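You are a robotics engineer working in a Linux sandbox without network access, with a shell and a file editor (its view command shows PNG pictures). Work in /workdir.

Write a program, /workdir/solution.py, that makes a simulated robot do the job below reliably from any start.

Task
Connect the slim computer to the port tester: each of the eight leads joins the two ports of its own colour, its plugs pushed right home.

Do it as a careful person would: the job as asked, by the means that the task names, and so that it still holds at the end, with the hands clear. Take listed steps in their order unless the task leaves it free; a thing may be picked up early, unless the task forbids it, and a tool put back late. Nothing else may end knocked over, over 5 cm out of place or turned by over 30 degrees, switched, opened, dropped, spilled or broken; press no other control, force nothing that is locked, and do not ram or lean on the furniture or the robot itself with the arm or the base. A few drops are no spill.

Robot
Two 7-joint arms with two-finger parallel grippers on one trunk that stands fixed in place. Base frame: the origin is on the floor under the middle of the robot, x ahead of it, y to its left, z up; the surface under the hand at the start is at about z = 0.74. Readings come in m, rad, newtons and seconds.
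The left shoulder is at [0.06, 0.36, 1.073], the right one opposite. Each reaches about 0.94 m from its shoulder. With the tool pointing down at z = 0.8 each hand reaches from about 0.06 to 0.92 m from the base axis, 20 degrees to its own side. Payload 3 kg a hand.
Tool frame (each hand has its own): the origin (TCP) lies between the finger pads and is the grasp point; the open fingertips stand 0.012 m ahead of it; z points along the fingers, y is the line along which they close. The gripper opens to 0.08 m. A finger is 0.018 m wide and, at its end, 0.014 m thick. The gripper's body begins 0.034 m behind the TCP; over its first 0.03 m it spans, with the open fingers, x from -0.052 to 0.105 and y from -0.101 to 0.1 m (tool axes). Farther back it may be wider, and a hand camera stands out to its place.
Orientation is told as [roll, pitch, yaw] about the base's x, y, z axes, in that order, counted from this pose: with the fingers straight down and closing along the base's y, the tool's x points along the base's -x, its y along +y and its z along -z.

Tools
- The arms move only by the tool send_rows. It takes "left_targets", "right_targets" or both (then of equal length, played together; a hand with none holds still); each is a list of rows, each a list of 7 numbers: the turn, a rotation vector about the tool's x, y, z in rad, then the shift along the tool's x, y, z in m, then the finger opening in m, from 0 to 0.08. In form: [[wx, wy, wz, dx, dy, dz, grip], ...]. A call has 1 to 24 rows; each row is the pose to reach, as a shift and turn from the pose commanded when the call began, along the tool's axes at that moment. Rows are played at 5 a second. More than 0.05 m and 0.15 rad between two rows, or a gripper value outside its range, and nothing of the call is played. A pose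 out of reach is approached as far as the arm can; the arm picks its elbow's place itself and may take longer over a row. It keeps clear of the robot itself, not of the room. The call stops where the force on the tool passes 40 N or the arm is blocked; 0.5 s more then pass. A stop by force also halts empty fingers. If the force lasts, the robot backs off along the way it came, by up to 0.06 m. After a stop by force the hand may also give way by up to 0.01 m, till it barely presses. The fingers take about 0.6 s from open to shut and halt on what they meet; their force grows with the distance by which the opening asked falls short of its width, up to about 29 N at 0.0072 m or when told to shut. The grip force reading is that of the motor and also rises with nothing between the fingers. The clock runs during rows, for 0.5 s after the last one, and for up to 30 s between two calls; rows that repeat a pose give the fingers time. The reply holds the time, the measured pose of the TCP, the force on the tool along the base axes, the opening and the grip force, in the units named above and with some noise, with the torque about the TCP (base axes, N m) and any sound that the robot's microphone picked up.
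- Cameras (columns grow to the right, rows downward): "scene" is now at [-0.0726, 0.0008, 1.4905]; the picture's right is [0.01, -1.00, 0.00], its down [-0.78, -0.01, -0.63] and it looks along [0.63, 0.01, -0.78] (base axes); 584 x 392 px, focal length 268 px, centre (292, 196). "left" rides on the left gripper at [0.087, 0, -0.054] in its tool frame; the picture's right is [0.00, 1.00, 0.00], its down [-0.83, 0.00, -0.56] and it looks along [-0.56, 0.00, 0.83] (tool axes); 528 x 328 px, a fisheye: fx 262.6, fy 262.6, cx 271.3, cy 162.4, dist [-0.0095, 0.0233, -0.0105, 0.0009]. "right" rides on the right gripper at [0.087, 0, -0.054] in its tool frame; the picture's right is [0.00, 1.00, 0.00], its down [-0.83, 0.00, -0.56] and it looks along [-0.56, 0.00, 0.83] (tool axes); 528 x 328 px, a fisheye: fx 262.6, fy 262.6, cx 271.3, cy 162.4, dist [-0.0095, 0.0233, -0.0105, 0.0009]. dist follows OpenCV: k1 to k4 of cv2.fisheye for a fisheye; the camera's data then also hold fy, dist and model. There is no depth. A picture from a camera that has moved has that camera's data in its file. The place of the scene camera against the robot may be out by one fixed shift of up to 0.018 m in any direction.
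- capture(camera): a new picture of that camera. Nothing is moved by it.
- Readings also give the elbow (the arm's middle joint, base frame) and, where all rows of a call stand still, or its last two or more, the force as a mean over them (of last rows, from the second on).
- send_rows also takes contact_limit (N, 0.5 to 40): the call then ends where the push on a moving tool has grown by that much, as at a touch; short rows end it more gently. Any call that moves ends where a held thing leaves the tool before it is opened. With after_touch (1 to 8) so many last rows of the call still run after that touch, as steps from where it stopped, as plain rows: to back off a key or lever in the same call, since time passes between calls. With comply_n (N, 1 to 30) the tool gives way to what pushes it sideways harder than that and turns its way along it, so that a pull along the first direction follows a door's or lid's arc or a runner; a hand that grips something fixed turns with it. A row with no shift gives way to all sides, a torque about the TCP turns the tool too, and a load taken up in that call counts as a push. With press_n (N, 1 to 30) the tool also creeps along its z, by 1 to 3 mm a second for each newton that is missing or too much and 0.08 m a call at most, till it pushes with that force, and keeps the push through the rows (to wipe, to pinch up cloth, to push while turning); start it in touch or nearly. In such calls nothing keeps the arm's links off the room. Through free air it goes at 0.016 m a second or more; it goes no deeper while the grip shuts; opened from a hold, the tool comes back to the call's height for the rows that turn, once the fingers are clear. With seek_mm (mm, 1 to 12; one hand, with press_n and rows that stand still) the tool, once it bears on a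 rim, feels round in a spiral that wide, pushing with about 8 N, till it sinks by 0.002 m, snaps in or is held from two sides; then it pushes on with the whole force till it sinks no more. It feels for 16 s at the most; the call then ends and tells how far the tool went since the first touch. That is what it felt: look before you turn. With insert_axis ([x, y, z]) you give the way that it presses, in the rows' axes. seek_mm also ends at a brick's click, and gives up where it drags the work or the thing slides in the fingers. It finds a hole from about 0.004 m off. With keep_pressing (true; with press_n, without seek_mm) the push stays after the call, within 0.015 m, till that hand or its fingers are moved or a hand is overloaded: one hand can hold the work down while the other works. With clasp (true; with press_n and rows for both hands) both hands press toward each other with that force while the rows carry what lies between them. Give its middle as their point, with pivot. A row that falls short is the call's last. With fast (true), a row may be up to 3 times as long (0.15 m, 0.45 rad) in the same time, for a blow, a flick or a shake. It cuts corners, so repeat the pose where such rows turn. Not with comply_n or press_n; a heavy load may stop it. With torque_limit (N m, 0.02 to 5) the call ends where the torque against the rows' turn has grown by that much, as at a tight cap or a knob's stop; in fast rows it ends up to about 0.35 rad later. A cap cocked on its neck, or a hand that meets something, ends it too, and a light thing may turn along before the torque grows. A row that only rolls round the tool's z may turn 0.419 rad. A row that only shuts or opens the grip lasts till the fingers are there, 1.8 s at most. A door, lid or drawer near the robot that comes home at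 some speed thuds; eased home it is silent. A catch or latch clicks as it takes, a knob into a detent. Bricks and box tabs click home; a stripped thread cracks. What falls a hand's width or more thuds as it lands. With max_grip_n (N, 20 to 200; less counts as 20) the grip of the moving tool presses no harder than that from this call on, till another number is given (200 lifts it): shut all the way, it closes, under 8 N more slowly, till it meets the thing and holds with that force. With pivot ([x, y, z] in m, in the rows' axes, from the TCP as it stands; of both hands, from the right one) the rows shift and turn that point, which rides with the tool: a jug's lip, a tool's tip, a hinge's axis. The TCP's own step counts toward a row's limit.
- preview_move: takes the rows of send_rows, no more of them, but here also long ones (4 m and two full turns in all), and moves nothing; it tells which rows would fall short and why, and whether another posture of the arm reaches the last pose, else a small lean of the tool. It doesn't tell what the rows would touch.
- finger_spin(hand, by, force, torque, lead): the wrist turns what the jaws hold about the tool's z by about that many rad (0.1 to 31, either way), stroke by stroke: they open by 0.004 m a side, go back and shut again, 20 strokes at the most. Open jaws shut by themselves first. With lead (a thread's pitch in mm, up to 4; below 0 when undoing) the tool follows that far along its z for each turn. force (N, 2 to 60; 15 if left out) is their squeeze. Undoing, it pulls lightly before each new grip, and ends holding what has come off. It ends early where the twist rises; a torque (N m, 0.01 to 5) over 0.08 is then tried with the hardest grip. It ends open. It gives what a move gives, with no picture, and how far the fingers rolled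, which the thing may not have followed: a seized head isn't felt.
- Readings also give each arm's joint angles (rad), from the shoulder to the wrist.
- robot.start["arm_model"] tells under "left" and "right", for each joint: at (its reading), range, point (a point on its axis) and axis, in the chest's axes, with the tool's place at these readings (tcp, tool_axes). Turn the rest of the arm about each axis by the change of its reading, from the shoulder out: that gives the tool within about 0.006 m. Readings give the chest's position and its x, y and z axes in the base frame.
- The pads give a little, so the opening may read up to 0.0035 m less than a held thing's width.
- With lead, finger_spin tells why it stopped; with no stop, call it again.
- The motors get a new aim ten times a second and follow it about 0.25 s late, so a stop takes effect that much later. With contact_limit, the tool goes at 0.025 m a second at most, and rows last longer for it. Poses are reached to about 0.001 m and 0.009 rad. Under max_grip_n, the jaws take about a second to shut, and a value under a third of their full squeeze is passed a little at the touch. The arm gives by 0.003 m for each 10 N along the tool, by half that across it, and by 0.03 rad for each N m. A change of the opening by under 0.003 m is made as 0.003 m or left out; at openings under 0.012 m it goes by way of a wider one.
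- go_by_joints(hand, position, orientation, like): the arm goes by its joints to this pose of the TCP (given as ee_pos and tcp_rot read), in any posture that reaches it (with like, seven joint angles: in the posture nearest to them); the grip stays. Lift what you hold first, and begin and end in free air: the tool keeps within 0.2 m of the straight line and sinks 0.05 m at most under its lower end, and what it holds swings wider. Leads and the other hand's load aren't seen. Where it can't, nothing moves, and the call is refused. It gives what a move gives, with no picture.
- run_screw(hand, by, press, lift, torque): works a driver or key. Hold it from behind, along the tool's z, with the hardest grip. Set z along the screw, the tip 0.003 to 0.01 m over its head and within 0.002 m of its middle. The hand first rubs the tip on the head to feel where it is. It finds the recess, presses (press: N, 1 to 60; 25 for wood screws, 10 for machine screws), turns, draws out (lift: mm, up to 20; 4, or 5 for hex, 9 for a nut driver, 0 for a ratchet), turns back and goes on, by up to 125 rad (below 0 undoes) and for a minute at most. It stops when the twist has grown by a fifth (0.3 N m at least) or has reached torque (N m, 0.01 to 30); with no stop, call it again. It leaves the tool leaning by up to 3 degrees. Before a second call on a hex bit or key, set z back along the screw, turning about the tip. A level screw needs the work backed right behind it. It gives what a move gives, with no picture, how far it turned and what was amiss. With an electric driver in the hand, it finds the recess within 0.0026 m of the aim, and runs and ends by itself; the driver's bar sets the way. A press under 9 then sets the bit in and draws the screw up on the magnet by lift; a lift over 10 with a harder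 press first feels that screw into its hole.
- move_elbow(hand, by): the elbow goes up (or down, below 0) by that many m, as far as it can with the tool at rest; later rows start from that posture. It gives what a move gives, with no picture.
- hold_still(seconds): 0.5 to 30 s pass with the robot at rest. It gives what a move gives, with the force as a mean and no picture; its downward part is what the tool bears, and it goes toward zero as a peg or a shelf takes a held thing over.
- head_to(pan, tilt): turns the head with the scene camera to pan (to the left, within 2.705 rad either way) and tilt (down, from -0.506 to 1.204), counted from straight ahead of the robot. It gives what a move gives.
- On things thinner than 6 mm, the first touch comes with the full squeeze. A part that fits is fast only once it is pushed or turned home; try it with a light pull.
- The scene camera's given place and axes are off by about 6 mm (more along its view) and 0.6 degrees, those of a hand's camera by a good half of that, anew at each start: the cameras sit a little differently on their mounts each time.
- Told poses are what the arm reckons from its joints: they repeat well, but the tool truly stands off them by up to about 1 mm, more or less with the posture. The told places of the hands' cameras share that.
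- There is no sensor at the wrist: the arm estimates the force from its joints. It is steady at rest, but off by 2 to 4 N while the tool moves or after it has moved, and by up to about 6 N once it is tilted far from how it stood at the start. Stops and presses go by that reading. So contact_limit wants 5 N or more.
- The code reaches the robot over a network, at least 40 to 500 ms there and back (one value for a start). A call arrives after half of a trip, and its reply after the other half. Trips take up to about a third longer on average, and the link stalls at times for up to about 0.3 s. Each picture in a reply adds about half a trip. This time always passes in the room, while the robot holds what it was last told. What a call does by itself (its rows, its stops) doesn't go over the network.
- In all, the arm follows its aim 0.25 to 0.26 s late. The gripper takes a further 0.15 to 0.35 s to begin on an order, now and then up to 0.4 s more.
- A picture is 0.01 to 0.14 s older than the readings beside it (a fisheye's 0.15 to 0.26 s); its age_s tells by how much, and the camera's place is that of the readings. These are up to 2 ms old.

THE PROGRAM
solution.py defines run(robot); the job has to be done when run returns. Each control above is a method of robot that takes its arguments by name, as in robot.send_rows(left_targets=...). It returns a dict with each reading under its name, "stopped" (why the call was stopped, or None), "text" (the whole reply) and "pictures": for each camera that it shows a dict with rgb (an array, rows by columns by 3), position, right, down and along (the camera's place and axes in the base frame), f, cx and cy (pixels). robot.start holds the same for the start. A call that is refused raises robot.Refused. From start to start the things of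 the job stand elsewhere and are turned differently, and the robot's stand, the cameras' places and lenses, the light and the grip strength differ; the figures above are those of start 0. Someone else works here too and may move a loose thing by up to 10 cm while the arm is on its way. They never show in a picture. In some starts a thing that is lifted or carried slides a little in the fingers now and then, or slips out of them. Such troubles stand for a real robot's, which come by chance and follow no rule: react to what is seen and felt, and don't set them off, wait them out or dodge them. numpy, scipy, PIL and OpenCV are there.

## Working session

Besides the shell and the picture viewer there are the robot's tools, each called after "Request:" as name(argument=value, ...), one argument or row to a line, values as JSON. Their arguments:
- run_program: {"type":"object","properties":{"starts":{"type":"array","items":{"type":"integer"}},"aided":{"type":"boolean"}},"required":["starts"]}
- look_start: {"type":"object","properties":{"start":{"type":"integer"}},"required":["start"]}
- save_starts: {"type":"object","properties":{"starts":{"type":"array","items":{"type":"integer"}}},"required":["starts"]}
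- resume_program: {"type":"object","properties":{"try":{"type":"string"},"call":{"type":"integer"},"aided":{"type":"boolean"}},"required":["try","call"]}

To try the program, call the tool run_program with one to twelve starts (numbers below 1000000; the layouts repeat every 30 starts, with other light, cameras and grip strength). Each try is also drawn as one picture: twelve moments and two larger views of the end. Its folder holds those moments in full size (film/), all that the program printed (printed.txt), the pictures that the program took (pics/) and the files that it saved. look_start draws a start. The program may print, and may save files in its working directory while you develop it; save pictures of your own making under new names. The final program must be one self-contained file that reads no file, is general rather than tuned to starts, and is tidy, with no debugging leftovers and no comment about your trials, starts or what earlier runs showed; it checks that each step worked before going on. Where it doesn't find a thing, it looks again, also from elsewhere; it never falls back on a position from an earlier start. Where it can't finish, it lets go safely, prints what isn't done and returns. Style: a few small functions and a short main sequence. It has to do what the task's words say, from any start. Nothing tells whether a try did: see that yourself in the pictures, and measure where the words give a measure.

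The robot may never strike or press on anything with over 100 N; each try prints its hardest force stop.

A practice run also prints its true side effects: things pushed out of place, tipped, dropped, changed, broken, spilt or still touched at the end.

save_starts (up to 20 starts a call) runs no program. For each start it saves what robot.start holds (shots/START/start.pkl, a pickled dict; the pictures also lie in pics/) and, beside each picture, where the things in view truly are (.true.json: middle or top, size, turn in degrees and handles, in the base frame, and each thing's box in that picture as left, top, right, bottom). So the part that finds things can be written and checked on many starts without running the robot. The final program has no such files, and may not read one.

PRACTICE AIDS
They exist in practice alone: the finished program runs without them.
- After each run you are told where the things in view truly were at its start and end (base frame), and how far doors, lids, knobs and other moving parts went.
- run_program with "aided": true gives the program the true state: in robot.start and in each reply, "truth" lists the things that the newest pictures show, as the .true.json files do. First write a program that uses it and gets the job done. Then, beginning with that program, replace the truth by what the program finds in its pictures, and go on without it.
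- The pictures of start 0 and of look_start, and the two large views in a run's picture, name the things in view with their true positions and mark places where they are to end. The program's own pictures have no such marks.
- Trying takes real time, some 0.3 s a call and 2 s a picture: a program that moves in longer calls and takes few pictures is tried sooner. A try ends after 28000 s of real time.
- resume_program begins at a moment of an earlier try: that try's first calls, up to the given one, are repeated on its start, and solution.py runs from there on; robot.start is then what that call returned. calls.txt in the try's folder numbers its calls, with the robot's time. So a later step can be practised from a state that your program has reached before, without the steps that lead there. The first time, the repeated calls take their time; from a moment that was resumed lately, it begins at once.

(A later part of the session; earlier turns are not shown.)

```bash
cd /workdir; ls dev; cat dev/mk.sh; cat dev/p1_core.py; cat dev/p2_box.py
```

```text
arm.py
base.py
dbg.py
e1.py
e2.py
e3.py
e4.py
e5.py
e6.py
ecommon.py
exp.py
mk.sh
motion.py
p1_core.py
p2_box.py
p3_plug.py
p4_hand.py
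p5_work.py
sheet.py
t_box.py
t_fit.py
t_hue.py
t_plan.py
t_plugs.py
t_spot.py
t_study.py
t_top.py
v0.py
#!/bin/bash
cd /workdir
out=""
for f in dev/p[0-9]_*.py; do [ -n "$out" ] && out+=$'\n\n\n'; out+="$(cat $f)"; done
echo "$out" > tmp/lib.py
cp tmp/lib.py solution.py
[ -n "$1" ] && cat dev/$1.py >> solution.py
cat dev/dbg.py >> solution.py
python3 -m py_compile solution.py
"""Join a computer and a port tester with eight colour-coded leads.

Lengths are in metres and poses are 4 x 4 matrices in the base frame. A box's frame lies in
the middle of its row of ports, x into the box and z up. A plug's frame lies on its shoulder
(where the body meets the metal tip), x toward the tip: when it is home, it is the port's frame.
"""
from collections import namedtuple

import cv2
import numpy as np
from scipy.ndimage import gaussian_filter1d, percentile_filter
from scipy.optimize import linear_sum_assignment
from scipy.spatial.transform import Rotation

TABLE, ROOM = 0.74, 0.44
PORT_HEIGHT, PORT_PITCH = 0.042, 0.03
BOX_WIDTH, BOX_DEPTH, TOP = 0.266, 0.16, 0.0301
PATCH_SIDE, PATCH_LOW, PATCH_HIGH, TAG_NEAR, TAG_FAR = 0.0136, -0.014, 0.023, 0.0032, 0.0223
RELIEF, CABLE, LEAD = 0.008, 0.004, 0.56
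FINGER_THICK, FINGER_WIDE, FINGER_TIP, OPEN = 0.014, 0.018, 0.012, 0.08

Kind = namedtuple("Kind", "tint width height body tip round")
KINDS = {
    "black": Kind((0.34, 0.33, 0.33), 0.012, 0.012, 0.030, 0.010, True),
    "red": Kind((1.34, 0.42, 0.38), 0.020, 0.011, 0.028, 0.009, False),
    "blue": Kind((0.38, 0.63, 1.23), 0.016, 0.009, 0.028, 0.009, False),
    "white": Kind((1.55, 1.49, 1.41), 0.016, 0.009, 0.028, 0.009, False),
    "yellow": Kind((1.62, 1.32, 0.31), 0.015, 0.013, 0.025, 0.014, False),
    "green": Kind((0.58, 1.16, 0.52), 0.010, 0.010, 0.026, 0.014, True),
    "pink": Kind((1.52, 0.98, 1.14), 0.010, 0.010, 0.026, 0.014, True),
    "orange": Kind((1.53, 0.80, 0.32), 0.010, 0.010, 0.026, 0.014, True),
}
COLOURS = list(KINDS)
FINGERS_DOWN = np.diag([-1.0, 1.0, -1.0, 1.0])


# ---------------------------------------------------------------- geometry

def pose(x=0.0, y=0.0, z=0.0, roll=0.0, pitch=0.0, yaw=0.0):
    m = np.eye(4)
    m[:3, :3] = Rotation.from_euler("xyz", [roll, pitch, yaw]).as_matrix()
    m[:3, 3] = x, y, z
    return m


def twist(change):
    """The pose of a shift (three numbers) and a rotation vector (three more)."""
    m = np.eye(4)
    m[:3, :3] = cv2.Rodrigues(np.array(change[3:], float))[0]
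    m[:3, 3] = change[:3]
    return m


def between(a, b):
    """The shift and rotation vector that lead from pose a to pose b, in a's axes."""
    m = np.linalg.inv(a) @ b
    return np.r_[m[:3, 3], Rotation.from_matrix(m[:3, :3]).as_rotvec()]


def place(frame, points):
    return np.asarray(points, float) @ frame[:3, :3].T + frame[:3, 3]


def local(frame, points):
    return (np.asarray(points, float) - frame[:3, 3]) @ frame[:3, :3]


def heading(frame):
    return np.arctan2(frame[1, 0], frame[0, 0])


def level(frame):
    return pose(*frame[:3, 3], yaw=heading(frame))


def raised(frame, height):
    return pose(z=height) @ frame


def apart(a, b):
    """The distance of two frames along the table."""
    return np.linalg.norm(a[:2, 3] - b[:2, 3])


def grid(xs, ys, zs):
    return np.stack(np.meshgrid(xs, ys, zs, indexing="ij"), -1).reshape(-1, 3)


def solve(misfit, spread, start=None, rounds=4):
    """Robust least squares for parameters that are expected within +-spread of zero."""
    spread = np.asarray(spread, float)
    x = np.zeros(len(spread)) if start is None else start / spread
    for _ in range(rounds):
        r = misfit(x * spread)
        slope = np.stack([(misfit((x + e) * spread) - r) * 1e3 for e in np.eye(len(x)) * 1e-3], 1)
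        weighted = slope / (1 + (r / 2) ** 2)[:, None]
        x = x - np.linalg.solve(slope.T @ weighted + np.eye(len(x)), weighted.T @ r + x)
    return x * spread


# ---------------------------------------------------------------- pictures

class View:
    """A hand camera's picture; `mount` corrects the told place of the camera."""

    def __init__(self, picture, mount):
        self.lens = picture
        self.rgb = picture["rgb"].astype(np.float32)
        axes = np.array([picture["right"], picture["down"], picture["along"]]).T
        self.told = pose(*picture["position"])
        self.told[:3, :3] = Rotation.from_matrix(axes).as_matrix()
        self.frame = self.told @ twist(mount)
        self.hidden = np.zeros(self.rgb.shape[:2], np.uint8)

    def project(self, points):
        p, k = local(self.frame, points), self.lens["dist"]
        r = np.hypot(p[..., 0], p[..., 1]) + 1e-12
        t = np.arctan2(r, p[..., 2])
        gain = t * np.polyval([k[3], k[2], k[1], k[0], 1], t * t) / r
        focal, centre = [self.lens["f"], self.lens["fy"]], [self.lens["cx"], self.lens["cy"]]
        return p[..., :2] * gain[..., None] * focal + centre

    def shows(self, pixels):
        height, width = self.rgb.shape[:2]
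        u, v = pixels[..., 0], pixels[..., 1]
        inside_lens = np.hypot(u - self.lens["cx"], v - self.lens["cy"]) < 1.03 * self.lens["f"]
        return inside_lens & (u > 2) & (u < width - 3) & (v > 2) & (v < height - 3)

    def hide(self, frame, xs, ys, zs):
        """Mark what a cuboid covers."""
        for low, high in zip(ys[:-1], ys[1:]):
            corners = self.project(place(frame, grid(xs, [low, high], zs)))
            cv2.fillConvexPoly(self.hidden, cv2.convexHull(np.int32(np.round(corners))), 1)

    def sample(self, pixels):
        rows = pixels.reshape(len(pixels), -1, 2).astype(np.float32)
        return cv2.remap(self.rgb, rows, None, cv2.INTER_CUBIC).reshape(*pixels.shape[:-1], 3)

    def colour_at(self, points):
        return self.sample(self.project(points))


def ramp(value, zero, one):
    return np.clip((value - zero) / (one - zero), 0, 1)


def chroma(rgb):
    """Hue and saturation as the angle and length of a complex number."""
    return np.asarray(rgb, np.float32) @ np.exp(2j * np.pi / 3 * np.arange(3)).astype(np.complex64)


def likeness(rgb, grey):
    """How much each pixel looks like each lead's colour, given the table's grey."""
    seen = rgb / grey
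    tints = np.array([kind.tint for kind in KINDS.values()], np.float32)
    shade = np.clip(seen.max(-1, keepdims=True) / 0.9, 0.45, 1)
    share = chroma(seen)[..., None] / chroma(tints) / shade
    like = ramp(abs(np.angle(share)), 0.27, 0.14) * ramp(abs(share), 0.15, 0.75)
    white = np.minimum(KINDS["white"].tint[0], 255 / grey[..., 0]).clip(1.08) - 1
    dull = ramp(abs(chroma(seen)) / (seen.mean(-1) + 0.3), 0.22, 0.14)
    like[..., COLOURS.index("white")] = dull * ramp((seen[..., 0] - 1) / white, 0.25, 0.7)
    like[..., COLOURS.index("black")] = dull * ramp(seen.mean(-1), 0.62, 0.42)
    return like.astype(np.float32)


def table_grey(rgb):
    """The commonest dull colour among the given pixels."""
    rgb = rgb.reshape(-1, 3)
    dull = rgb[(np.ptp(rgb, axis=1) < 0.3 * rgb.max(1)) & (rgb.max(1) > 45)]
    return np.median(dull, 0) if len(dull) else np.full(3, 128, np.float32)


# ---------------------------------------------------------------- the two boxes

SLOTS = np.array([(0, (3.5 - slot) * PORT_PITCH, 0) for slot in range(8)])
ON_PATCH = grid([0], [-0.009, 0.009], [-0.009, 0.008, 0.018])
ON_TAG = grid([0.008, 0.018], [-0.009, 0.009], [TOP])
OFF_PATCH = np.array([(0, 0, -0.02), (0, 0, 0.027), (0.028, 0, TOP)])
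LOOSE_BOX, KNOWN_BOX = [3e-3, 3e-3, 3e-3, 5e-3, 5e-3, 0.02], [3e-3, 3e-3, 1e-3, 3e-3, 1e-3, 0.02]
BOX_VIEWS = [(-0.05, 0, 0.13), (-0.03, 0, 0.06), (-0.06, -0.02, 0.07, 0, 0, 0.7), (-0.06, 0.02, 0.07, 0, 0, -0.7),
             (-0.05, 0, 0.09, 0, -0.4), (-0.06, 0, 0.09, 0.45, -0.1), (-0.06, 0, 0.09, -0.45, -0.1)]


def spot_box(view, near, wide=False):
    """The frame of the row of eight coloured patches near a frame, and how many it matched."""
    grey = table_grey(view.rgb[20:200])
    like = np.delete(likeness(view.rgb, grey), COLOURS.index("white"), -1)
    like = cv2.GaussianBlur(like, (0, 0), 1.5)
    marks = SLOTS[:, None] + np.vstack([ON_PATCH, ON_TAG, OFF_PATCH])
    weights = np.r_[np.full(10, 1 / 10), np.full(3, -1 / 5)].astype(np.float32)
    for reach, turn, count in [(0.16, 0.28, 73)] * wide + [(0.016, 0.09, 13), (0.004, 0.02, 7)]:
        shifts = grid(np.linspace(-reach, reach, count), np.linspace(-reach, reach, count // 2 + 1), [0])
        best = (-np.inf, near)
        for yaw in np.linspace(-turn, turn, 9):
            frame = near @ pose(yaw=yaw)
            pixels = view.project(place(frame, shifts[:, None, None] + marks))
            u, v = (np.where(view.shows(pixels), pixels[..., i] + 0.5, 0).astype(int) for i in (0, 1))
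            score = np.einsum("nspc,p->nsc", like[v, u], weights).max(1).sum(1)
            if score.max() > best[0]:
                best = (score.max(), frame @ pose(*shifts[score.argmax()]))
        near = best[1]
    return near, best[0]


def patch_rims():
    """Points on the borders of the patches on a box's face and top, each with its way out, its way along and a point inside."""
    rims = []
    for corner, up, length in ((np.array([0, 0, PATCH_LOW]), np.array([0, 0, 1]), PATCH_HIGH - PATCH_LOW),
                               (np.array([TAG_NEAR, 0, TOP]), np.array([1, 0, 0]), TAG_FAR - TAG_NEAR)):
        left, inside = np.array([0, 1, 0]), corner + up * (length - 0.006)
        for side in (1, -1):
            rims += [(corner + side * PATCH_SIDE * left + at * up, side * left, up, inside) for at in np.arange(0.003, length - 0.002, 0.006)]
            rims += [(corner + (side > 0) * length * up + at * left, side * up, left, inside) for at in np.linspace(-0.01, 0.01, 5)]
    return (np.array(rims) + SLOTS[:, None, None] * [[1], [0], [0], [1]]).reshape(-1, 4, 3).transpose(1, 0, 2)


def patch_edges(view, box, reach):
    """Points on the patches' borders (box frame), with the pixel and the normal seen for each."""
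    points, outward, along, inside = patch_rims()
    pixels = view.project(place(box, points))
    along = view.project(place(box, points + 1e-3 * along)) - pixels
    normals = along[:, ::-1] * (1, -1) / np.linalg.norm(along, axis=1, keepdims=True)
    normals *= np.sign(((view.project(place(box, points + 1e-3 * outward)) - pixels) * normals).sum(1))[:, None]
    inside = np.median(view.colour_at(place(box, inside[:, None] + grid([0], [-0.008, 0, 0.008], [0]))), 1)
    steps = np.arange(-reach - 2, reach + 2.1, 0.25)
    profile = view.sample(pixels[:, None] + steps[:, None] * normals[:, None])
    unlike = np.linalg.norm(profile - inside[:, None], axis=2)
    rise = gaussian_filter1d(unlike, 2.5, order=1)
    leaves_patch = unlike[:, :-16] < 0.45 * unlike[:, 16:]
    peak = (rise[:, 8:-8] * leaves_patch * np.exp(-(steps[8:-8] / reach) ** 2)).argmax(1) + 8
    before, top, after = (rise[np.arange(len(peak)), peak + i] for i in (-1, 0, 1))
    offset = steps[peak] + 0.125 * (before - after) / np.minimum(before - 2 * top + after, -1e-6)
    good = view.shows(pixels) & (top > 1.2) & (top >= np.maximum(before, after)) & (abs(offset) < reach)
    return points[good], (pixels + offset[:, None] * normals)[good], normals[good]


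def edge_misfit(view, box, edges):
    points, pixels, normals = edges
    return ((view.project(place(box, points)) - pixels) * normals).sum(1) / 0.25


def fit_box(view, box, spread):
    """The box's frame fitted to one view, and how many edge points bear it out."""
    for reach in (6, 3, 2):
        edges = patch_edges(view, box, reach)
        box = box @ twist(solve(lambda x: edge_misfit(view, box @ twist(x), edges) * 2 / reach, spread))
    return box, int((abs(edge_misfit(view, box, edges)) < 2.5).sum())


def calibrate(views, boxes):
    """The camera's mount and the box's frame that agree with all the views of it."""
    edges = [patch_edges(view, box, 2) for view, box in zip(views, boxes)]
    guess = pose(*boxes[0][:2, 3], TABLE + PORT_HEIGHT, yaw=heading(boxes[0]))

    def misfit(x):
        for view in views:
            view.frame = view.told @ twist(x[:6])
        return np.concatenate([edge_misfit(v, guess @ twist(x[6:]), e) for v, e in zip(views, edges)]) / 3

    x = solve(misfit, [4e-3, 4e-3, 8e-3] + [7e-3] * 3 + [0.01, 0.01, 3e-3, 0.01, 0.02, 0.05], rounds=12)
    return x[:6], guess @ twist(x[6:]), np.median(abs(misfit(x))) * 0.75


def port_colours(view, box):
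    """Which colour each of the eight ports has, and how badly the colours match."""
    seen = np.median(view.colour_at(place(box, SLOTS[:, None] + np.vstack([ON_PATCH[2::3], ON_TAG]))), 1).clip(1)
    tints = np.array([kind.tint for kind in KINDS.values()])
    seen, tints = (np.log(c / c.mean(0) + 0.1) for c in (seen, tints))
    unlike = ((seen[:, None] - tints) ** 2).sum(2)
    slots, colours = linear_sum_assignment(unlike)
    return [COLOURS[i] for i in colours], unlike[slots, colours].sum()


def locate_box(view, near, wide=False):
    """The box's frame and its support, from a rough frame. The colours settle which port is which."""
    near = spot_box(view, near, wide)[0]
    fits = [fit_box(view, near @ pose(y=slots * PORT_PITCH), LOOSE_BOX) for slots in (-1, 0, 1)]
    return min(fits, key=lambda fit: port_colours(view, fit[0])[1])
```

```bash
cd /workdir; cat dev/p3_plug.py; cat dev/p4_hand.py; cat dev/p5_work.py; cat dev/dbg.py
```

```text
# ---------------------------------------------------------------- the leads

Plug = namedtuple("Plug", "colour frame score")


class Plan:
    """The table from straight above, each spot from the nearest view: what colour of lead lies where."""

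    def __init__(self, views, frame, xs, ys, step):
        self.frame = pose(*frame[:2, 3], TABLE + 0.007, yaw=heading(frame))
        self.step, self.corner = step, np.array([xs[0], ys[0]])
        xs, ys = np.arange(*xs, step), np.arange(*ys, step)
        self.points = place(self.frame, grid(xs, ys, [0])).reshape(len(xs), -1, 3)
        likes, nearness = zip(*map(self.redraw, views))
        self.seen = np.float32(sum(nearness) > 0)
        self.like = sum(like * near[..., None] for like, near in zip(likes, nearness)) / (sum(nearness) + 1e-30)[..., None]
        disc = cv2.getStructuringElement(cv2.MORPH_ELLIPSE, (round(0.007 / step),) * 2)
        self.thick = cv2.morphologyEx(self.like, cv2.MORPH_OPEN, disc)

    def redraw(self, view):
        pixels = view.project(self.points)
        seen = view.shows(pixels)
        u, v = pixels[seen].T.astype(int)
        seen[seen] = view.hidden[v, u] == 0
        rgb = np.clip(view.sample(pixels), 0, 255)
        away = np.linalg.norm(self.points[..., :2] - view.frame[:2, 3], axis=2)
        grey = table_grey(rgb[seen & (away < 0.25)])
        light = np.where(seen & (abs(chroma(rgb / grey)) < 0.06), rgb[..., 0] / grey[0], 1)
        sparse = percentile_filter(light[::8, ::8], 65, 13).clip(0.7, 1.3)
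        light = cv2.resize(cv2.blur(sparse, (5, 5)), light.shape[::-1])
        return likeness(rgb, light[..., None] * grey), np.float32(seen * np.exp(-away / 0.015))

    def read(self, layer, points):
        cells = ((local(self.frame, points)[..., 1::-1] - self.corner[::-1]) / self.step).astype(np.float32)
        found = cv2.remap(layer, cells.reshape(len(cells), -1, 2), None, cv2.INTER_LINEAR)
        return found.reshape(points.shape[:-1] + layer.shape[2:])

    def foreign(self, layer, colour, points):
        """How much a layer shows of the other colours at these points."""
        return np.delete(self.read(layer, points), COLOURS.index(colour), -1).max(-1)

    def shows(self, plug):
        around = place(plug.frame, grid([-0.025, -0.012, 0.002], [-0.004, 0.004], [0]))
        return self.read(self.seen, around).min() > 0.5


def match_plug(plan, colour, middle):
    """The plug that best explains a thick spot of its colour."""
    kind, layer = KINDS[colour], np.ascontiguousarray(plan.like[..., COLOURS.index(colour)])
    xs, half = np.linspace(-kind.body / 2 + 0.002, kind.body / 2 - 0.002, 6), kind.width / 2
    body = grid(xs, np.linspace(0.002 - half, half - 0.002, 3), [0])
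    flanks = grid(xs, [-half - 0.005, half + 0.005], [0])
    ahead = grid(kind.body / 2 + np.array([0.005, 0.012, 0.019]), [-0.003, 0, 0.003], [0])
    shoulders = grid(-kind.body / 2 - np.array([0.012, 0.018]), [-0.007, 0.007], [0])
    cable = grid(-kind.body / 2 - np.array([0.008, 0.016, 0.024, 0.032]), [-0.002, 0, 0.002], [0])
    best = Plug(colour, pose(*middle), -1)
    for yaws, reach in ((np.arange(0, 6.28, 0.2), 0.01), (np.linspace(-0.12, 0.12, 9), 0.002)):
        frames = np.array([best.frame @ pose(yaw=yaw) for yaw in yaws])
        shifts = grid(np.linspace(-reach, reach, 9), np.linspace(-0.002, 0.002, 3), [0])

        def found(marks):
            points = np.einsum("fij,spj->fspi", frames[:, :3, :3], shifts[:, None] + marks) + best.frame[:3, 3]
            return plan.read(layer, points)

        trail = found(cable).reshape(len(yaws), -1, 4, 3).max(-1).mean(-1)
        score = (found(body).mean(-1) + 0.5 * trail - found(flanks).mean(-1)
                 - 0.7 * found(ahead).mean(-1) - 0.5 * found(shoulders).mean(-1))
        i, j = np.unravel_index(score.argmax(), score.shape)
        best = Plug(colour, frames[i] @ pose(*shifts[j]), float(score[i, j]))
    frame = best.frame @ pose(kind.body / 2)
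    frame[2, 3] = TABLE + kind.height / 2
    return best._replace(frame=frame)


def find_plugs(plan, colours):
    plugs, cells = [], round(0.03 / plan.step)
    for colour in colours:
        thick = cv2.GaussianBlur(plan.like[..., COLOURS.index(colour)], (0, 0), 0.004 / plan.step)
        for _ in range(12):
            row, column = np.unravel_index(thick.argmax(), thick.shape)
            if thick[row, column] < 0.45:
                break
            plugs.append(match_plug(plan, colour, plan.points[row, column]))
            cv2.circle(thick, (int(column), int(row)), cells, 0, -1)
    return [plug for plug in plugs if plug.score > 0.8 and plan.shows(plug)]


def plug_corners(kind):
    """The corners of a plug's body: a cylinder or a cuboid, with bevelled edges."""
    if kind.round:
        ring = np.exp(1j * np.arange(16) * np.pi / 8) * kind.width / 2
        return np.array([(x, at.real, at.imag) for x in (-0.0003, 0.0003 - kind.body) for at in ring])
    half = np.array([kind.body, kind.width, kind.height]) / 2
    signs = grid(*[[-1, 1]] * 3)
    return (signs[:, None] * (half - 0.0012 * (1 - np.eye(3)))).reshape(-1, 3) - (kind.body / 2, 0, 0)


def plug_edges(view, plug, reach):
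    """Points on the outline of a plug's body (its frame), with the pixel and the normal seen for each."""
    kind = KINDS[plug.colour]
    corners = plug_corners(kind)
    flat = view.project(place(plug.frame, corners))
    ring = cv2.convexHull(np.float32(flat), returnPoints=False)[:, 0]
    ring = np.r_[ring, ring[0]]
    lengths = np.r_[0, np.linalg.norm(np.diff(flat[ring], axis=0), axis=1).cumsum()]
    marks = np.arange(0.5, 64) / 64 * lengths[-1]
    points = np.stack([np.interp(marks, lengths, corners[ring, i]) for i in range(3)], 1)
    along = np.diff(flat[ring], axis=0)[np.searchsorted(lengths, marks) - 1]
    normals = along[:, ::-1] * (1, -1) / np.linalg.norm(along, axis=1, keepdims=True)
    pixels = view.project(place(plug.frame, points))
    normals *= np.sign(((pixels - flat.mean(0)) * normals).sum(1))[:, None]
    steps = np.arange(-reach, reach + 0.1, 0.25)
    profile = view.sample(pixels[:, None] + steps[:, None] * normals[:, None])
    around = view.colour_at(place(plug.frame, grid(np.linspace(-0.06, 0.03, 12), np.linspace(-0.05, 0.05, 12), [0])))
    light = (profile / table_grey(around)).mean(-1)
    body = {"black": -1.5 * light.clip(0, 0.8), "white": 2 * np.log(light.clip(0.7))}.get(plug.colour)
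    if body is None:
        body = likeness(profile, table_grey(around))[..., COLOURS.index(plug.colour)]
    fall = np.maximum(-gaussian_filter1d(body, 2, order=1, mode="nearest"), 1e-6)
    offset = fall ** 4 @ steps / (fall ** 4).sum(1)
    beside_relief = (points[:, 0] > 0.0013 - kind.body) | (abs(points[:, 1]) > 0.0045)
    good = (fall.max(1) > 0.025) & (abs(offset) < 0.8 * reach) & beside_relief
    return points[good], (pixels + offset[:, None] * normals)[good], normals[good]


def fit_plug(views, plug):
    """The plug fitted to its outline in several views; its score is the share of the outline found."""
    fits = [fit_outline(views, plug._replace(frame=plug.frame @ pose(ahead))) for ahead in (0.002, -0.004)]
    return max(fits, key=lambda fit: fit.score)


def fit_outline(views, plug):
    spread = [3e-3, 3e-3, 2e-3, 1e-4 if KINDS[plug.colour].round else 0.08, 0.06, 0.1, 0.5]
    guess, change = plug.frame, np.zeros(7)
    for reach in (8, 6, 4, 3):
        edges = [plug_edges(view, plug, reach) for view in views]

        def misfit(x):
            return np.concatenate([edge_misfit(v, guess @ twist(x[:6]), e) + 4 * x[6] for v, e in zip(views, edges)]) / reach

        change = solve(misfit, spread, change, rounds=3)
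        plug = Plug(plug.colour, guess @ twist(change[:6]), (abs(misfit(change)) < 1.5).sum() / 64 / len(views))
    return plug
# ---------------------------------------------------------------- the hands

POSTURE = [-0.7, -0.3, 0.8, 2.3, 0.35, 0.9, -0.3]
HULL = np.vstack([grid([-0.016, 0.016], np.linspace(-0.095, 0.095, 13), [0.033]),
                  grid([-0.025, 0.025], np.linspace(-0.103, 0.103, 13), [0.052]),
                  grid([-0.032, 0.032], np.linspace(-0.103, 0.103, 13), [0.075]),
                  grid([-0.088, -0.05, 0.03, 0.054], [-0.024, 0, 0.024], [0.044]),
                  grid([-0.107], [-0.024, 0, 0.024], [0.062]),
                  grid([-0.01, 0.01], [-0.027, 0.027], [-0.012, 0.005]), grid([-0.01, 0.01], [-0.04, 0.04], [0.02])])


class Hand:
    """One arm with its camera and its box. Its frame has x ahead of the camera and z up the hand."""

    def __init__(self, robot, side):
        self.robot, self.side, self.out = robot, side, 1 if side == "left" else -1
        self.shoulder = pose(*robot.start["arm_model"][side]["point"][0])
        self.other, self.mount, self.box, self.order, self.home = None, np.zeros(6), None, [], set()
        self.grip, self.held, self.heard = OPEN, None, ""
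        self.read(robot.start)
        self.aim = self.tool

    def read(self, reply):
        self.tool = pose(*reply[f"{self.side}_ee_pos"], *reply[f"{self.side}_tcp_rot"])
        self.force = np.array(reply[f"{self.side}_wrist_force"])
        self.width, self.joints = reply[f"{self.side}_width"], np.array(reply[f"{self.side}_joint angles"])
        self.heard += "".join(line for line in reply["text"].splitlines() if line.startswith("heard"))

    def numbers(self, frame):
        """A pose as six numbers, with the yaw counted within the range of this wrist."""
        roll, pitch, yaw = Rotation.from_matrix(frame[:3, :3]).as_euler("xyz")
        return np.array([*frame[:3, 3], roll, pitch, self.out * (2.7 - (2.7 - self.out * yaw) % (2 * np.pi))])

    def rows(self, frames):
        changes = [between(self.aim @ FINGERS_DOWN, frame @ FINGERS_DOWN) for frame in frames]
        return [[*map(float, change[3:]), *map(float, change[:3]), float(self.grip)] for change in changes]

    def go(self, *frames, **how):
        return move({self: frames}, **how)

    def reach(self, goal):
        """Go to a pose in free air and take out what the arm misses it by."""
        arrived = self.go(goal, step=0.02, rest=1)
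        miss = between(self.aim, self.tool)
        if arrived and (np.linalg.norm(miss[:3]) > 0.0009 or np.linalg.norm(miss[3:]) > 0.012):
            self.aim = self.aim @ twist(0.7 * miss)
            arrived = self.go(goal, rest=1)
        return arrived

        self.grip = opening
        return self.go(self.aim, rest=3)

    def rise(self, height):
        return self.go(raised(self.aim, max(TABLE + height - self.aim[2, 3], 0)))

    def look(self):
        view = View(self.robot.capture(camera=self.side)["pictures"][self.side], self.mount)
        for side in (1, -1):
            span = side * (self.width / 2 + np.array([-0.002, FINGER_THICK + 0.003]))
            view.hide(self.tool, [-0.011, 0.011], span, [-FINGER_TIP - 0.002, 0.01])
            view.hide(self.tool, [-0.011, 0.011], span + side * 0.012, [0.006, 0.04])
        return view

    def port(self, colour):
        return self.box @ pose(*SLOTS[self.order.index(colour)])

    def middle(self):
        """The point between the two boxes' faces."""
        return pose(*(self.box[:3, 3] + self.other.box[:3, 3]) / 2)

    def off_shoulder(self, frame, least=0.28):
        """The pose, moved ahead if the arm cannot fold that far."""
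        ahead, aside = frame[:2, 3] - self.shoulder[:2, 3]
        return pose(max(np.sqrt(max(least ** 2 - aside ** 2, 0)) - ahead, 0)) @ frame

    def fits(self, frame):
        """Whether the hand can stand at a pose, clear of the boxes, their plugs and the things at the sides."""
        hull = place(frame, HULL)
        for hand in (self, self.other):
            x, y, z = local(hand.box, hull).T
            if ((x > -0.004) & (x < BOX_DEPTH) & (abs(y) < BOX_WIDTH / 2 + 0.004) & (z < TOP + 0.004)).any():
                return False
            for colour in hand.home:
                x, y, z = local(hand.port(colour), hull).T
                if ((x > -0.034) & (x < 0) & (abs(y) < 0.016) & (z < 0.008)).any():
                    return False
        return 0.225 < apart(frame, self.shoulder) < 0.79 and abs(hull[:, 1] - self.middle()[1, 3]).max() < ROOM + 0.03


def move(routes, step=0.045, rest=0, **limits):
    """Take each hand through its poses, all in step; tell whether they got there."""
    hands = list(routes)
    tracks = {hand: [hand.numbers(hand.aim)] for hand in hands}
    for goals in zip(*routes.values()):
        legs = {hand: hand.numbers(goal) - tracks[hand][-1] for hand, goal in zip(hands, goals)}
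        count = max(int(max(np.linalg.norm(leg[:3]) / step, abs(leg[3:]).sum() / 0.14)) + 1 for leg in legs.values())
        for hand, leg in legs.items():
            tracks[hand] += [tracks[hand][-1] + leg * (i + 1) / count for i in range(count)]
    tracks = {hand: [pose(*at) for at in track[1:] + track[-1:] * rest] for hand, track in tracks.items()}
    for first in range(0, len(tracks[hands[0]]), 24):
        parts = {hand: track[first:first + 24] for hand, track in tracks.items()}
        reply = hands[0].robot.send_rows(**{f"{h.side}_targets": h.rows(part) for h, part in parts.items()}, **limits)
        for hand in hands:
            hand.read(reply)
            short = f"{hand.side} hand out of reach" in reply["text"] and np.linalg.norm(between(parts[hand][-1], hand.tool)) > 0.002
            hand.aim = hand.tool if reply["stopped"] or short else parts[hand][-1]
        if reply["stopped"]:
            return False
    return all(np.allclose(hand.aim, track[-1], atol=0.01) for hand, track in tracks.items())


def park(*hands):
    """Take the hands out of the way, and the arms back to their usual posture."""
    spots = {hand: pose(0.48, hand.out * 0.5, TABLE + 0.28) for hand in hands}
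    move({hand: [raised(hand.aim, max(TABLE + 0.2 - hand.aim[2, 3], 0)), spot] for hand, spot in spots.items()})
    for hand, spot in spots.items():
        if abs(hand.joints - POSTURE).max() > 0.9:
            hand.read(hand.robot.go_by_joints(hand=hand.side, position=spot[:3, 3].tolist(), orientation=[0, 0, 0], like=POSTURE))
            hand.aim = hand.tool


def study_box(hand, first_look):
    """Find the hand's box, read its colours and calibrate the camera on it."""
    hand.go(first_look, rest=2)
    box, score = spot_box(hand.look(), pose(*first_look[:2, 3] + (0.12, 0), TABLE + PORT_HEIGHT), wide=True)
    if score < 3 or hand.out * box[1, 3] < 0:
        return False
    views, boxes = [], []
    for stand in BOX_VIEWS:
        hand.go(level(box) @ pose(*stand), rest=2)
        views.append(hand.look())
        boxes.append(locate_box(views[-1], boxes[0] if boxes else box)[0])
        box = pose(*boxes[0][:2, 3], TABLE + PORT_HEIGHT, yaw=heading(boxes[0]))
    hand.rise(0.2)
    mount, box, error = calibrate(views, boxes)
    hand.order, unlike = port_colours(views[0], box)
    note(hand.side, score, "".join(c[:3] for c in hand.order), unlike, mount, hand.numbers(box), error)  # dbg
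    if error < 0.28 and abs(box[2, 3] - TABLE - PORT_HEIGHT) < 0.008:
        hand.mount, hand.box = mount, box
    return hand.box is not None


def follow_box(hand, view):
    """Bring the box's frame up to date; tell whether the view shows the box."""
    box, support = fit_box(view, hand.box, KNOWN_BOX)
    if support < 70 or port_colours(view, box)[0] != hand.order:
        box, support = locate_box(view, hand.box, wide=True)
    note("box", hand.side, support, np.round(between(hand.box, box) * 1000, 1))  # dbg
    if support < 70 or port_colours(view, box)[0] != hand.order:
        return False
    hand.box = box
    return True
def table_plan(hand, view, hands, frame, xs, ys, step):
    """A plan of the table from a view, leaving out what the boxes and the fingers cover."""
    hidden = np.zeros(view.rgb.shape[:2], bool)
    for box in (other.box for other in hands):
        hidden |= hidden_by(view, box, [-0.002, BOX_DEPTH], np.linspace(-1, 1, 5) * BOX_WIDTH / 2, [0.003 - PORT_HEIGHT, TOP])
    for side in (1, -1):
        span = side * (hand.width / 2 + np.array([-0.002, FINGER_THICK + 0.003]))
        hidden |= hidden_by(view, hand.tool, [-0.011, 0.011], span, [-FINGER_TIP - 0.002, 0.01])
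        hidden |= hidden_by(view, hand.tool, [-0.011, 0.011], span + side * 0.012, [0.006, 0.04])
    return Plan(view, frame, xs, ys, step, hidden)


def survey(lookers, hands):
    """The plugs that lie on the table, best first, with the plans that they were seen in."""
    middle = (hands[0].box[:3, 3] + hands[1].box[:3, 3]) / 2
    plugs = []
    for back in (0.03, 0.19):
        spots = {hand: pose(middle[0] - back, middle[1] + hand.out * 0.25, TABLE + 0.17, pitch=0.35) for hand in lookers}
        move({hand: [spot] for hand, spot in spots.items()}, rest=2)
        for hand in lookers:
            frame = pose(*hand.tool[:2, 3], TABLE + 0.007)
            plan = table_plan(hand, hand.look(), hands, frame, (-0.17, 0.14), (-0.3, 0.3), 0.001)
            plugs += find_plugs(plan, COLOURS)
    kept = []
    for plug in sorted(plugs, key=lambda plug: -plug.score):
        if all(np.linalg.norm(plug.frame[:3, 3] - other.frame[:3, 3]) > 0.03 for other in kept if other.colour == plug.colour):
            kept.append(plug)
    return kept


def examine(hand, hands, plug):
    """Look at a plug from close by, from two sides."""
    views = []
    for side in (-1, 1):
        hand.go(pose(*plug.frame[:2, 3], TABLE + 0.095, yaw=heading(plug.frame)) @ pose(-0.005, side * 0.04), rest=2)
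        views.append(hand.look())
        frame = pose(*plug.frame[:2, 3], TABLE + 0.007, yaw=heading(plug.frame))
        plan = table_plan(hand, views[-1], hands, frame, (-0.085, 0.03), (-0.07, 0.07), 0.0007)
        seen = find_plugs(plan, [plug.colour])
        if not seen:
            return None
        plug = max(seen, key=lambda other: other.score)
    return fit_plug(views, plug)


def settled(plug):
    """The plug, laid flat on the table if it was seen to lie nearly so."""
    kind = KINDS[plug.colour]
    ends = place(plug.frame, [(0, 0, 0), (-kind.body, 0, 0)])[:, 2] - TABLE - kind.height / 2
    if ends.max() > 0.0017:
        return plug
    return plug._replace(frame=pose(*plug.frame[:2, 3], TABLE + kind.height / 2, yaw=heading(plug.frame)))


def grasp_frame(plug, by_relief, high=0.0):
    kind = KINDS[plug.colour]
    back = kind.body + (FINGER_WIDE / 2 + 0.001 if by_relief else -FINGER_WIDE / 2)
    middle = place(plug.frame, (-back, 0, 0))
    return pose(*middle[:2], middle[2] + FINGER_TIP + 0.001 - kind.height / 2 + high, yaw=heading(plug.frame))


def pick(hand, plug, by_relief, high=0.0):
    kind, at = KINDS[plug.colour], grasp_frame(plug, by_relief, high)
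    hand.grip = (0.007 if by_relief else kind.width) + 0.008
    hand.go(raised(at, 0.075))
    hand.go(raised(at, 0.015), step=0.02)
    reply = hand.go(at, step=0.005, contact_limit=10)
    hand.grip = 0
    hand.go(hand.aim, rest=4)
    x, _, z, _, pitch, _ = hand.numbers(np.linalg.inv(hand.tool) @ plug.frame)
    hand.held = Plug(plug.colour, pose(x, 0, z, pitch=pitch), 1)
    print("pick", hand.side, plug.colour, by_relief, reply["stopped"], hand.width, hand.force, np.array([x, z, pitch]))


# ---- development wrapper
import pickle as _pk, time as _tm, traceback as _tb
np.set_printoptions(precision=4, suppress=True, linewidth=170)
_LOG = open("log.txt", "w")
_PICS = {}
_STATE = {"calls": 0, "t": 0.0, "last": {}}
_print = print
def note(*a):
    _print(f"[{_STATE['calls']} t={_STATE['t']:.0f} p{len(_PICS)}]", *a, file=_LOG, flush=True)
class _Spy:
    def __init__(s, r): s._r = r; s.start = r.start; s.Refused = r.Refused; _STATE["last"] = r.start
    def __getattr__(s, name):
        f = getattr(s._r, name)
        def call(**kw):
            rep = f(**kw); _STATE["calls"] += 1
            if name == "capture":
                c = kw["camera"]; p = dict(rep["pictures"][c]); l = _STATE["last"]
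                if c != "scene": p.update(tcp=l[c + "_ee_pos"], rot=l[c + "_tcp_rot"], w=l[c + "_width"])
                p["truth"] = rep.get("truth"); p["side"] = c
                _PICS[f"{len(_PICS)}"] = p
            elif "time" in rep and "left_ee_pos" in rep:
                _STATE["t"] = rep["time"]; _STATE["last"] = rep
                odd = [l for l in rep["text"].split("\n") if l and not l.startswith(("left_", "right_", "time", "chest", "head", "truth", "left j", "right j", "stops so"))]
                if odd: note("   reply:", " | ".join(odd)[:400])
            return rep
        return call
_run = run
def run(robot):
    try: _run(_Spy(robot))
    except Exception: _print(_tb.format_exc()[-1500:])
    finally: _pk.dump(_PICS, open("pics.pkl", "wb"))
print = note
```

```bash
cd /workdir; cat dev/ecommon.py; cat dev/e6.py; cat dev/sheet.py; ls shots runs; ls start0/pics
```

```text
def start(robot):
    hands = [Hand(robot, side) for side in ("left", "right")]
    move({h: [pose(0.5, h.out * 0.36, TABLE + 0.28)] for h in hands})
    for h in hands:
        study_box(h)
        h.go(pose(0.5, h.out * 0.36, TABLE + 0.28))
    _pk.dump({h.side: (h.mount, h.box, h.order) for h in hands}, open("state.pkl", "wb"))
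    return hands

def rel(h, tag):
    inv = np.linalg.inv(h.port(h.held.colour))
    p, a = inv @ h.tool @ h.held.frame, inv @ h.aim @ h.held.frame
    print("  ", tag, "aim", np.round(a[:3, 3] * 1000, 1), "is", np.round(p[:3, 3] * 1000, 1), "F", np.round(h.force @ h.box[:3, :3], 1), "w", h.width)

def refit(h):
    home = h.port(h.held.colour) @ np.linalg.inv(h.held.frame)
    h.go(raised(home @ pose(-0.025), 0.065), rest=2)
    b, n = fit_box(h.look(), h.box, [3e-3, 3e-3, 1e-3, 2e-3, 2e-3, 0.02])
    print("refit", n, np.round(between(h.box, b) * 1000, 1))
    if n > 70: h.box = b

def reach(h, goal, step=0.02):
    h.go(goal, step=step, rest=2)
    e = between(h.tool, goal)
    h.go(h.aim @ twist(e), rest=2)
    print("reach", np.round(e * 1000, 1), np.round(between(h.tool, goal) * 1000, 1))

def take(h, hands, q, overlap, tips=0.002):
    h.grip = 0.06
    h.go(pose(*q.frame[:2, 3], TABLE + 0.13, yaw=heading(q.frame)))
    f = examine(h, hands, q); print("plug", f.colour, h.numbers(f.frame), f.score)
    f = settled(f); kind = KINDS[f.colour]
    mid = place(f.frame, (overlap - kind.body - FINGER_WIDE / 2, 0, 0))
    at = pose(*mid[:2], mid[2] - kind.height / 2 + FINGER_TIP + tips, yaw=heading(f.frame))
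    h.grip = kind.width + 0.008
    h.go(raised(at, 0.075)); reach(h, raised(at, 0.015))
    h.go(raised(h.aim, -0.015), step=0.005, rest=1); print("down", between(at, h.tool) * 1000, h.force)
    h.grip = 0; h.go(h.aim, rest=4)
    x, _, z, _, pitch, _ = h.numbers(np.linalg.inv(h.tool) @ f.frame)
    h.held = Plug(f.colour, pose(x, 0, z, pitch=pitch), 1)
    print("took", h.width, h.force, x, z, pitch)
    h.picture()
    h.go(raised(h.aim, 0.02), step=0.01); h.go(raised(h.aim, 0.09))


def run(robot):
    hands = [Hand(robot, side) for side in ("left", "right")]
    move({h: [pose(0.5, h.out * 0.45, TABLE + 0.28)] for h in hands})
    def log(h, tag, r):
        print(tag, h.numbers(h.tool), np.array(r[h.side + "_joint angles"]), np.array(r[h.side + "_elbow"]))
    def joints(h, goal, like):
        n = h.numbers(goal)
        r = robot.go_by_joints(hand=h.side, position=list(map(float, n[:3])), orientation=list(map(float, n[3:])), like=like)
        h.read(r); h.aim = h.tool; log(h, "joints", r)
    for h in hands:
        s = h.out
        r = robot.preview_move(**{h.side + "_targets": h.rows([pose(0.31, s * 0.33, 0.79, yaw=s * 1.57), pose(0.45, s * 0.33, 0.79, yaw=s * 1.57), pose(0.45, s * 0.33, 0.79, yaw=s * 2.6)])})
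        print({k: v for k, v in r.items() if k != "pictures"})
        for like in ([s * -1.5, -0.7, s * 1.6, 2.4, s * 1.0, 1.0, s * -0.6],):
            joints(h, pose(0.45, s * 0.36, 0.92), like)
            for g in (pose(.42, s * .33, .85, yaw=s * 1.57), pose(.34, s * .33, .835, yaw=s * 1.57), pose(.31, s * .33, .80, yaw=s * 1.57), pose(.30, s * .36, .77, yaw=s * 1.57), pose(.29, s * .36, .77, yaw=s * 1.57),
                      pose(.45, s * .3, .88, yaw=s * .8), pose(.55, s * .2, .83), pose(.5, s * .36, .92)):
                log(h, "rows", h.go(g, rest=1))
        joints(h, pose(0.5, s * 0.36, 0.95), [0, 0.1, 0, 2.1, 0, 0.95, 0])
        for g in (pose(.5, s * .3, 1.05, yaw=s * 1.57), pose(.4, s * .1, 1.15, yaw=s * 1.57), pose(.33, 0, 1.2, yaw=s * 2.0), pose(.3, -s * .1, 1.2, yaw=s * 2.0), pose(.4, -s * .1, 1.35, yaw=s * 1.57), pose(.4, s * .1, 1.42, yaw=s * 1.57), pose(.5, s * .3, 1.05, yaw=s * 1.57), pose(0.5, s * 0.45, 1.02)):
            log(h, "reel", h.go(g, rest=1))
import sys,pickle,cv2,numpy as np
P=pickle.load(open(f'runs/{sys.argv[1]}/pics.pkl','rb'))
f=float(sys.argv[2]); n=int(sys.argv[3]); keys=sys.argv[4:] or list(P)
ims=[]
for k in keys:
    im=P[k]['rgb']
    im=im[::-1,::-1] if P[k].get('model') else im[40:368,28:556]
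    im=cv2.resize(im,None,fx=f,fy=f,interpolation=cv2.INTER_CUBIC); cv2.putText(im,k,(30,25),0,0.7,(255,255,0),2); ims.append(im)
while len(ims)%n: ims.append(ims[0]*0)
cv2.imwrite('tmp/a.png',np.vstack([np.hstack(ims[i:i+n]) for i in range(0,len(ims),n)])[...,::-1])
runs:
002_start1
003_start0
004_start0
005_start0
006_start0
007_start0
008_start30
008_start31
008_start32
008_start33
008_start34
008_start35
008_start36
008_start37
008_start38
008_start39
008_start40
008_start41
009_start31
009_start33
009_start34
010_start31
010_start34
010_start38
011_start37
012_start67
013_start68
014_start60
015_start60

shots:
0
1
10
11
2
3
4
5
6
7
8
9
000_left.json
000_left.png
000_right.json
000_right.png
000_scene.json
000_scene.png
```

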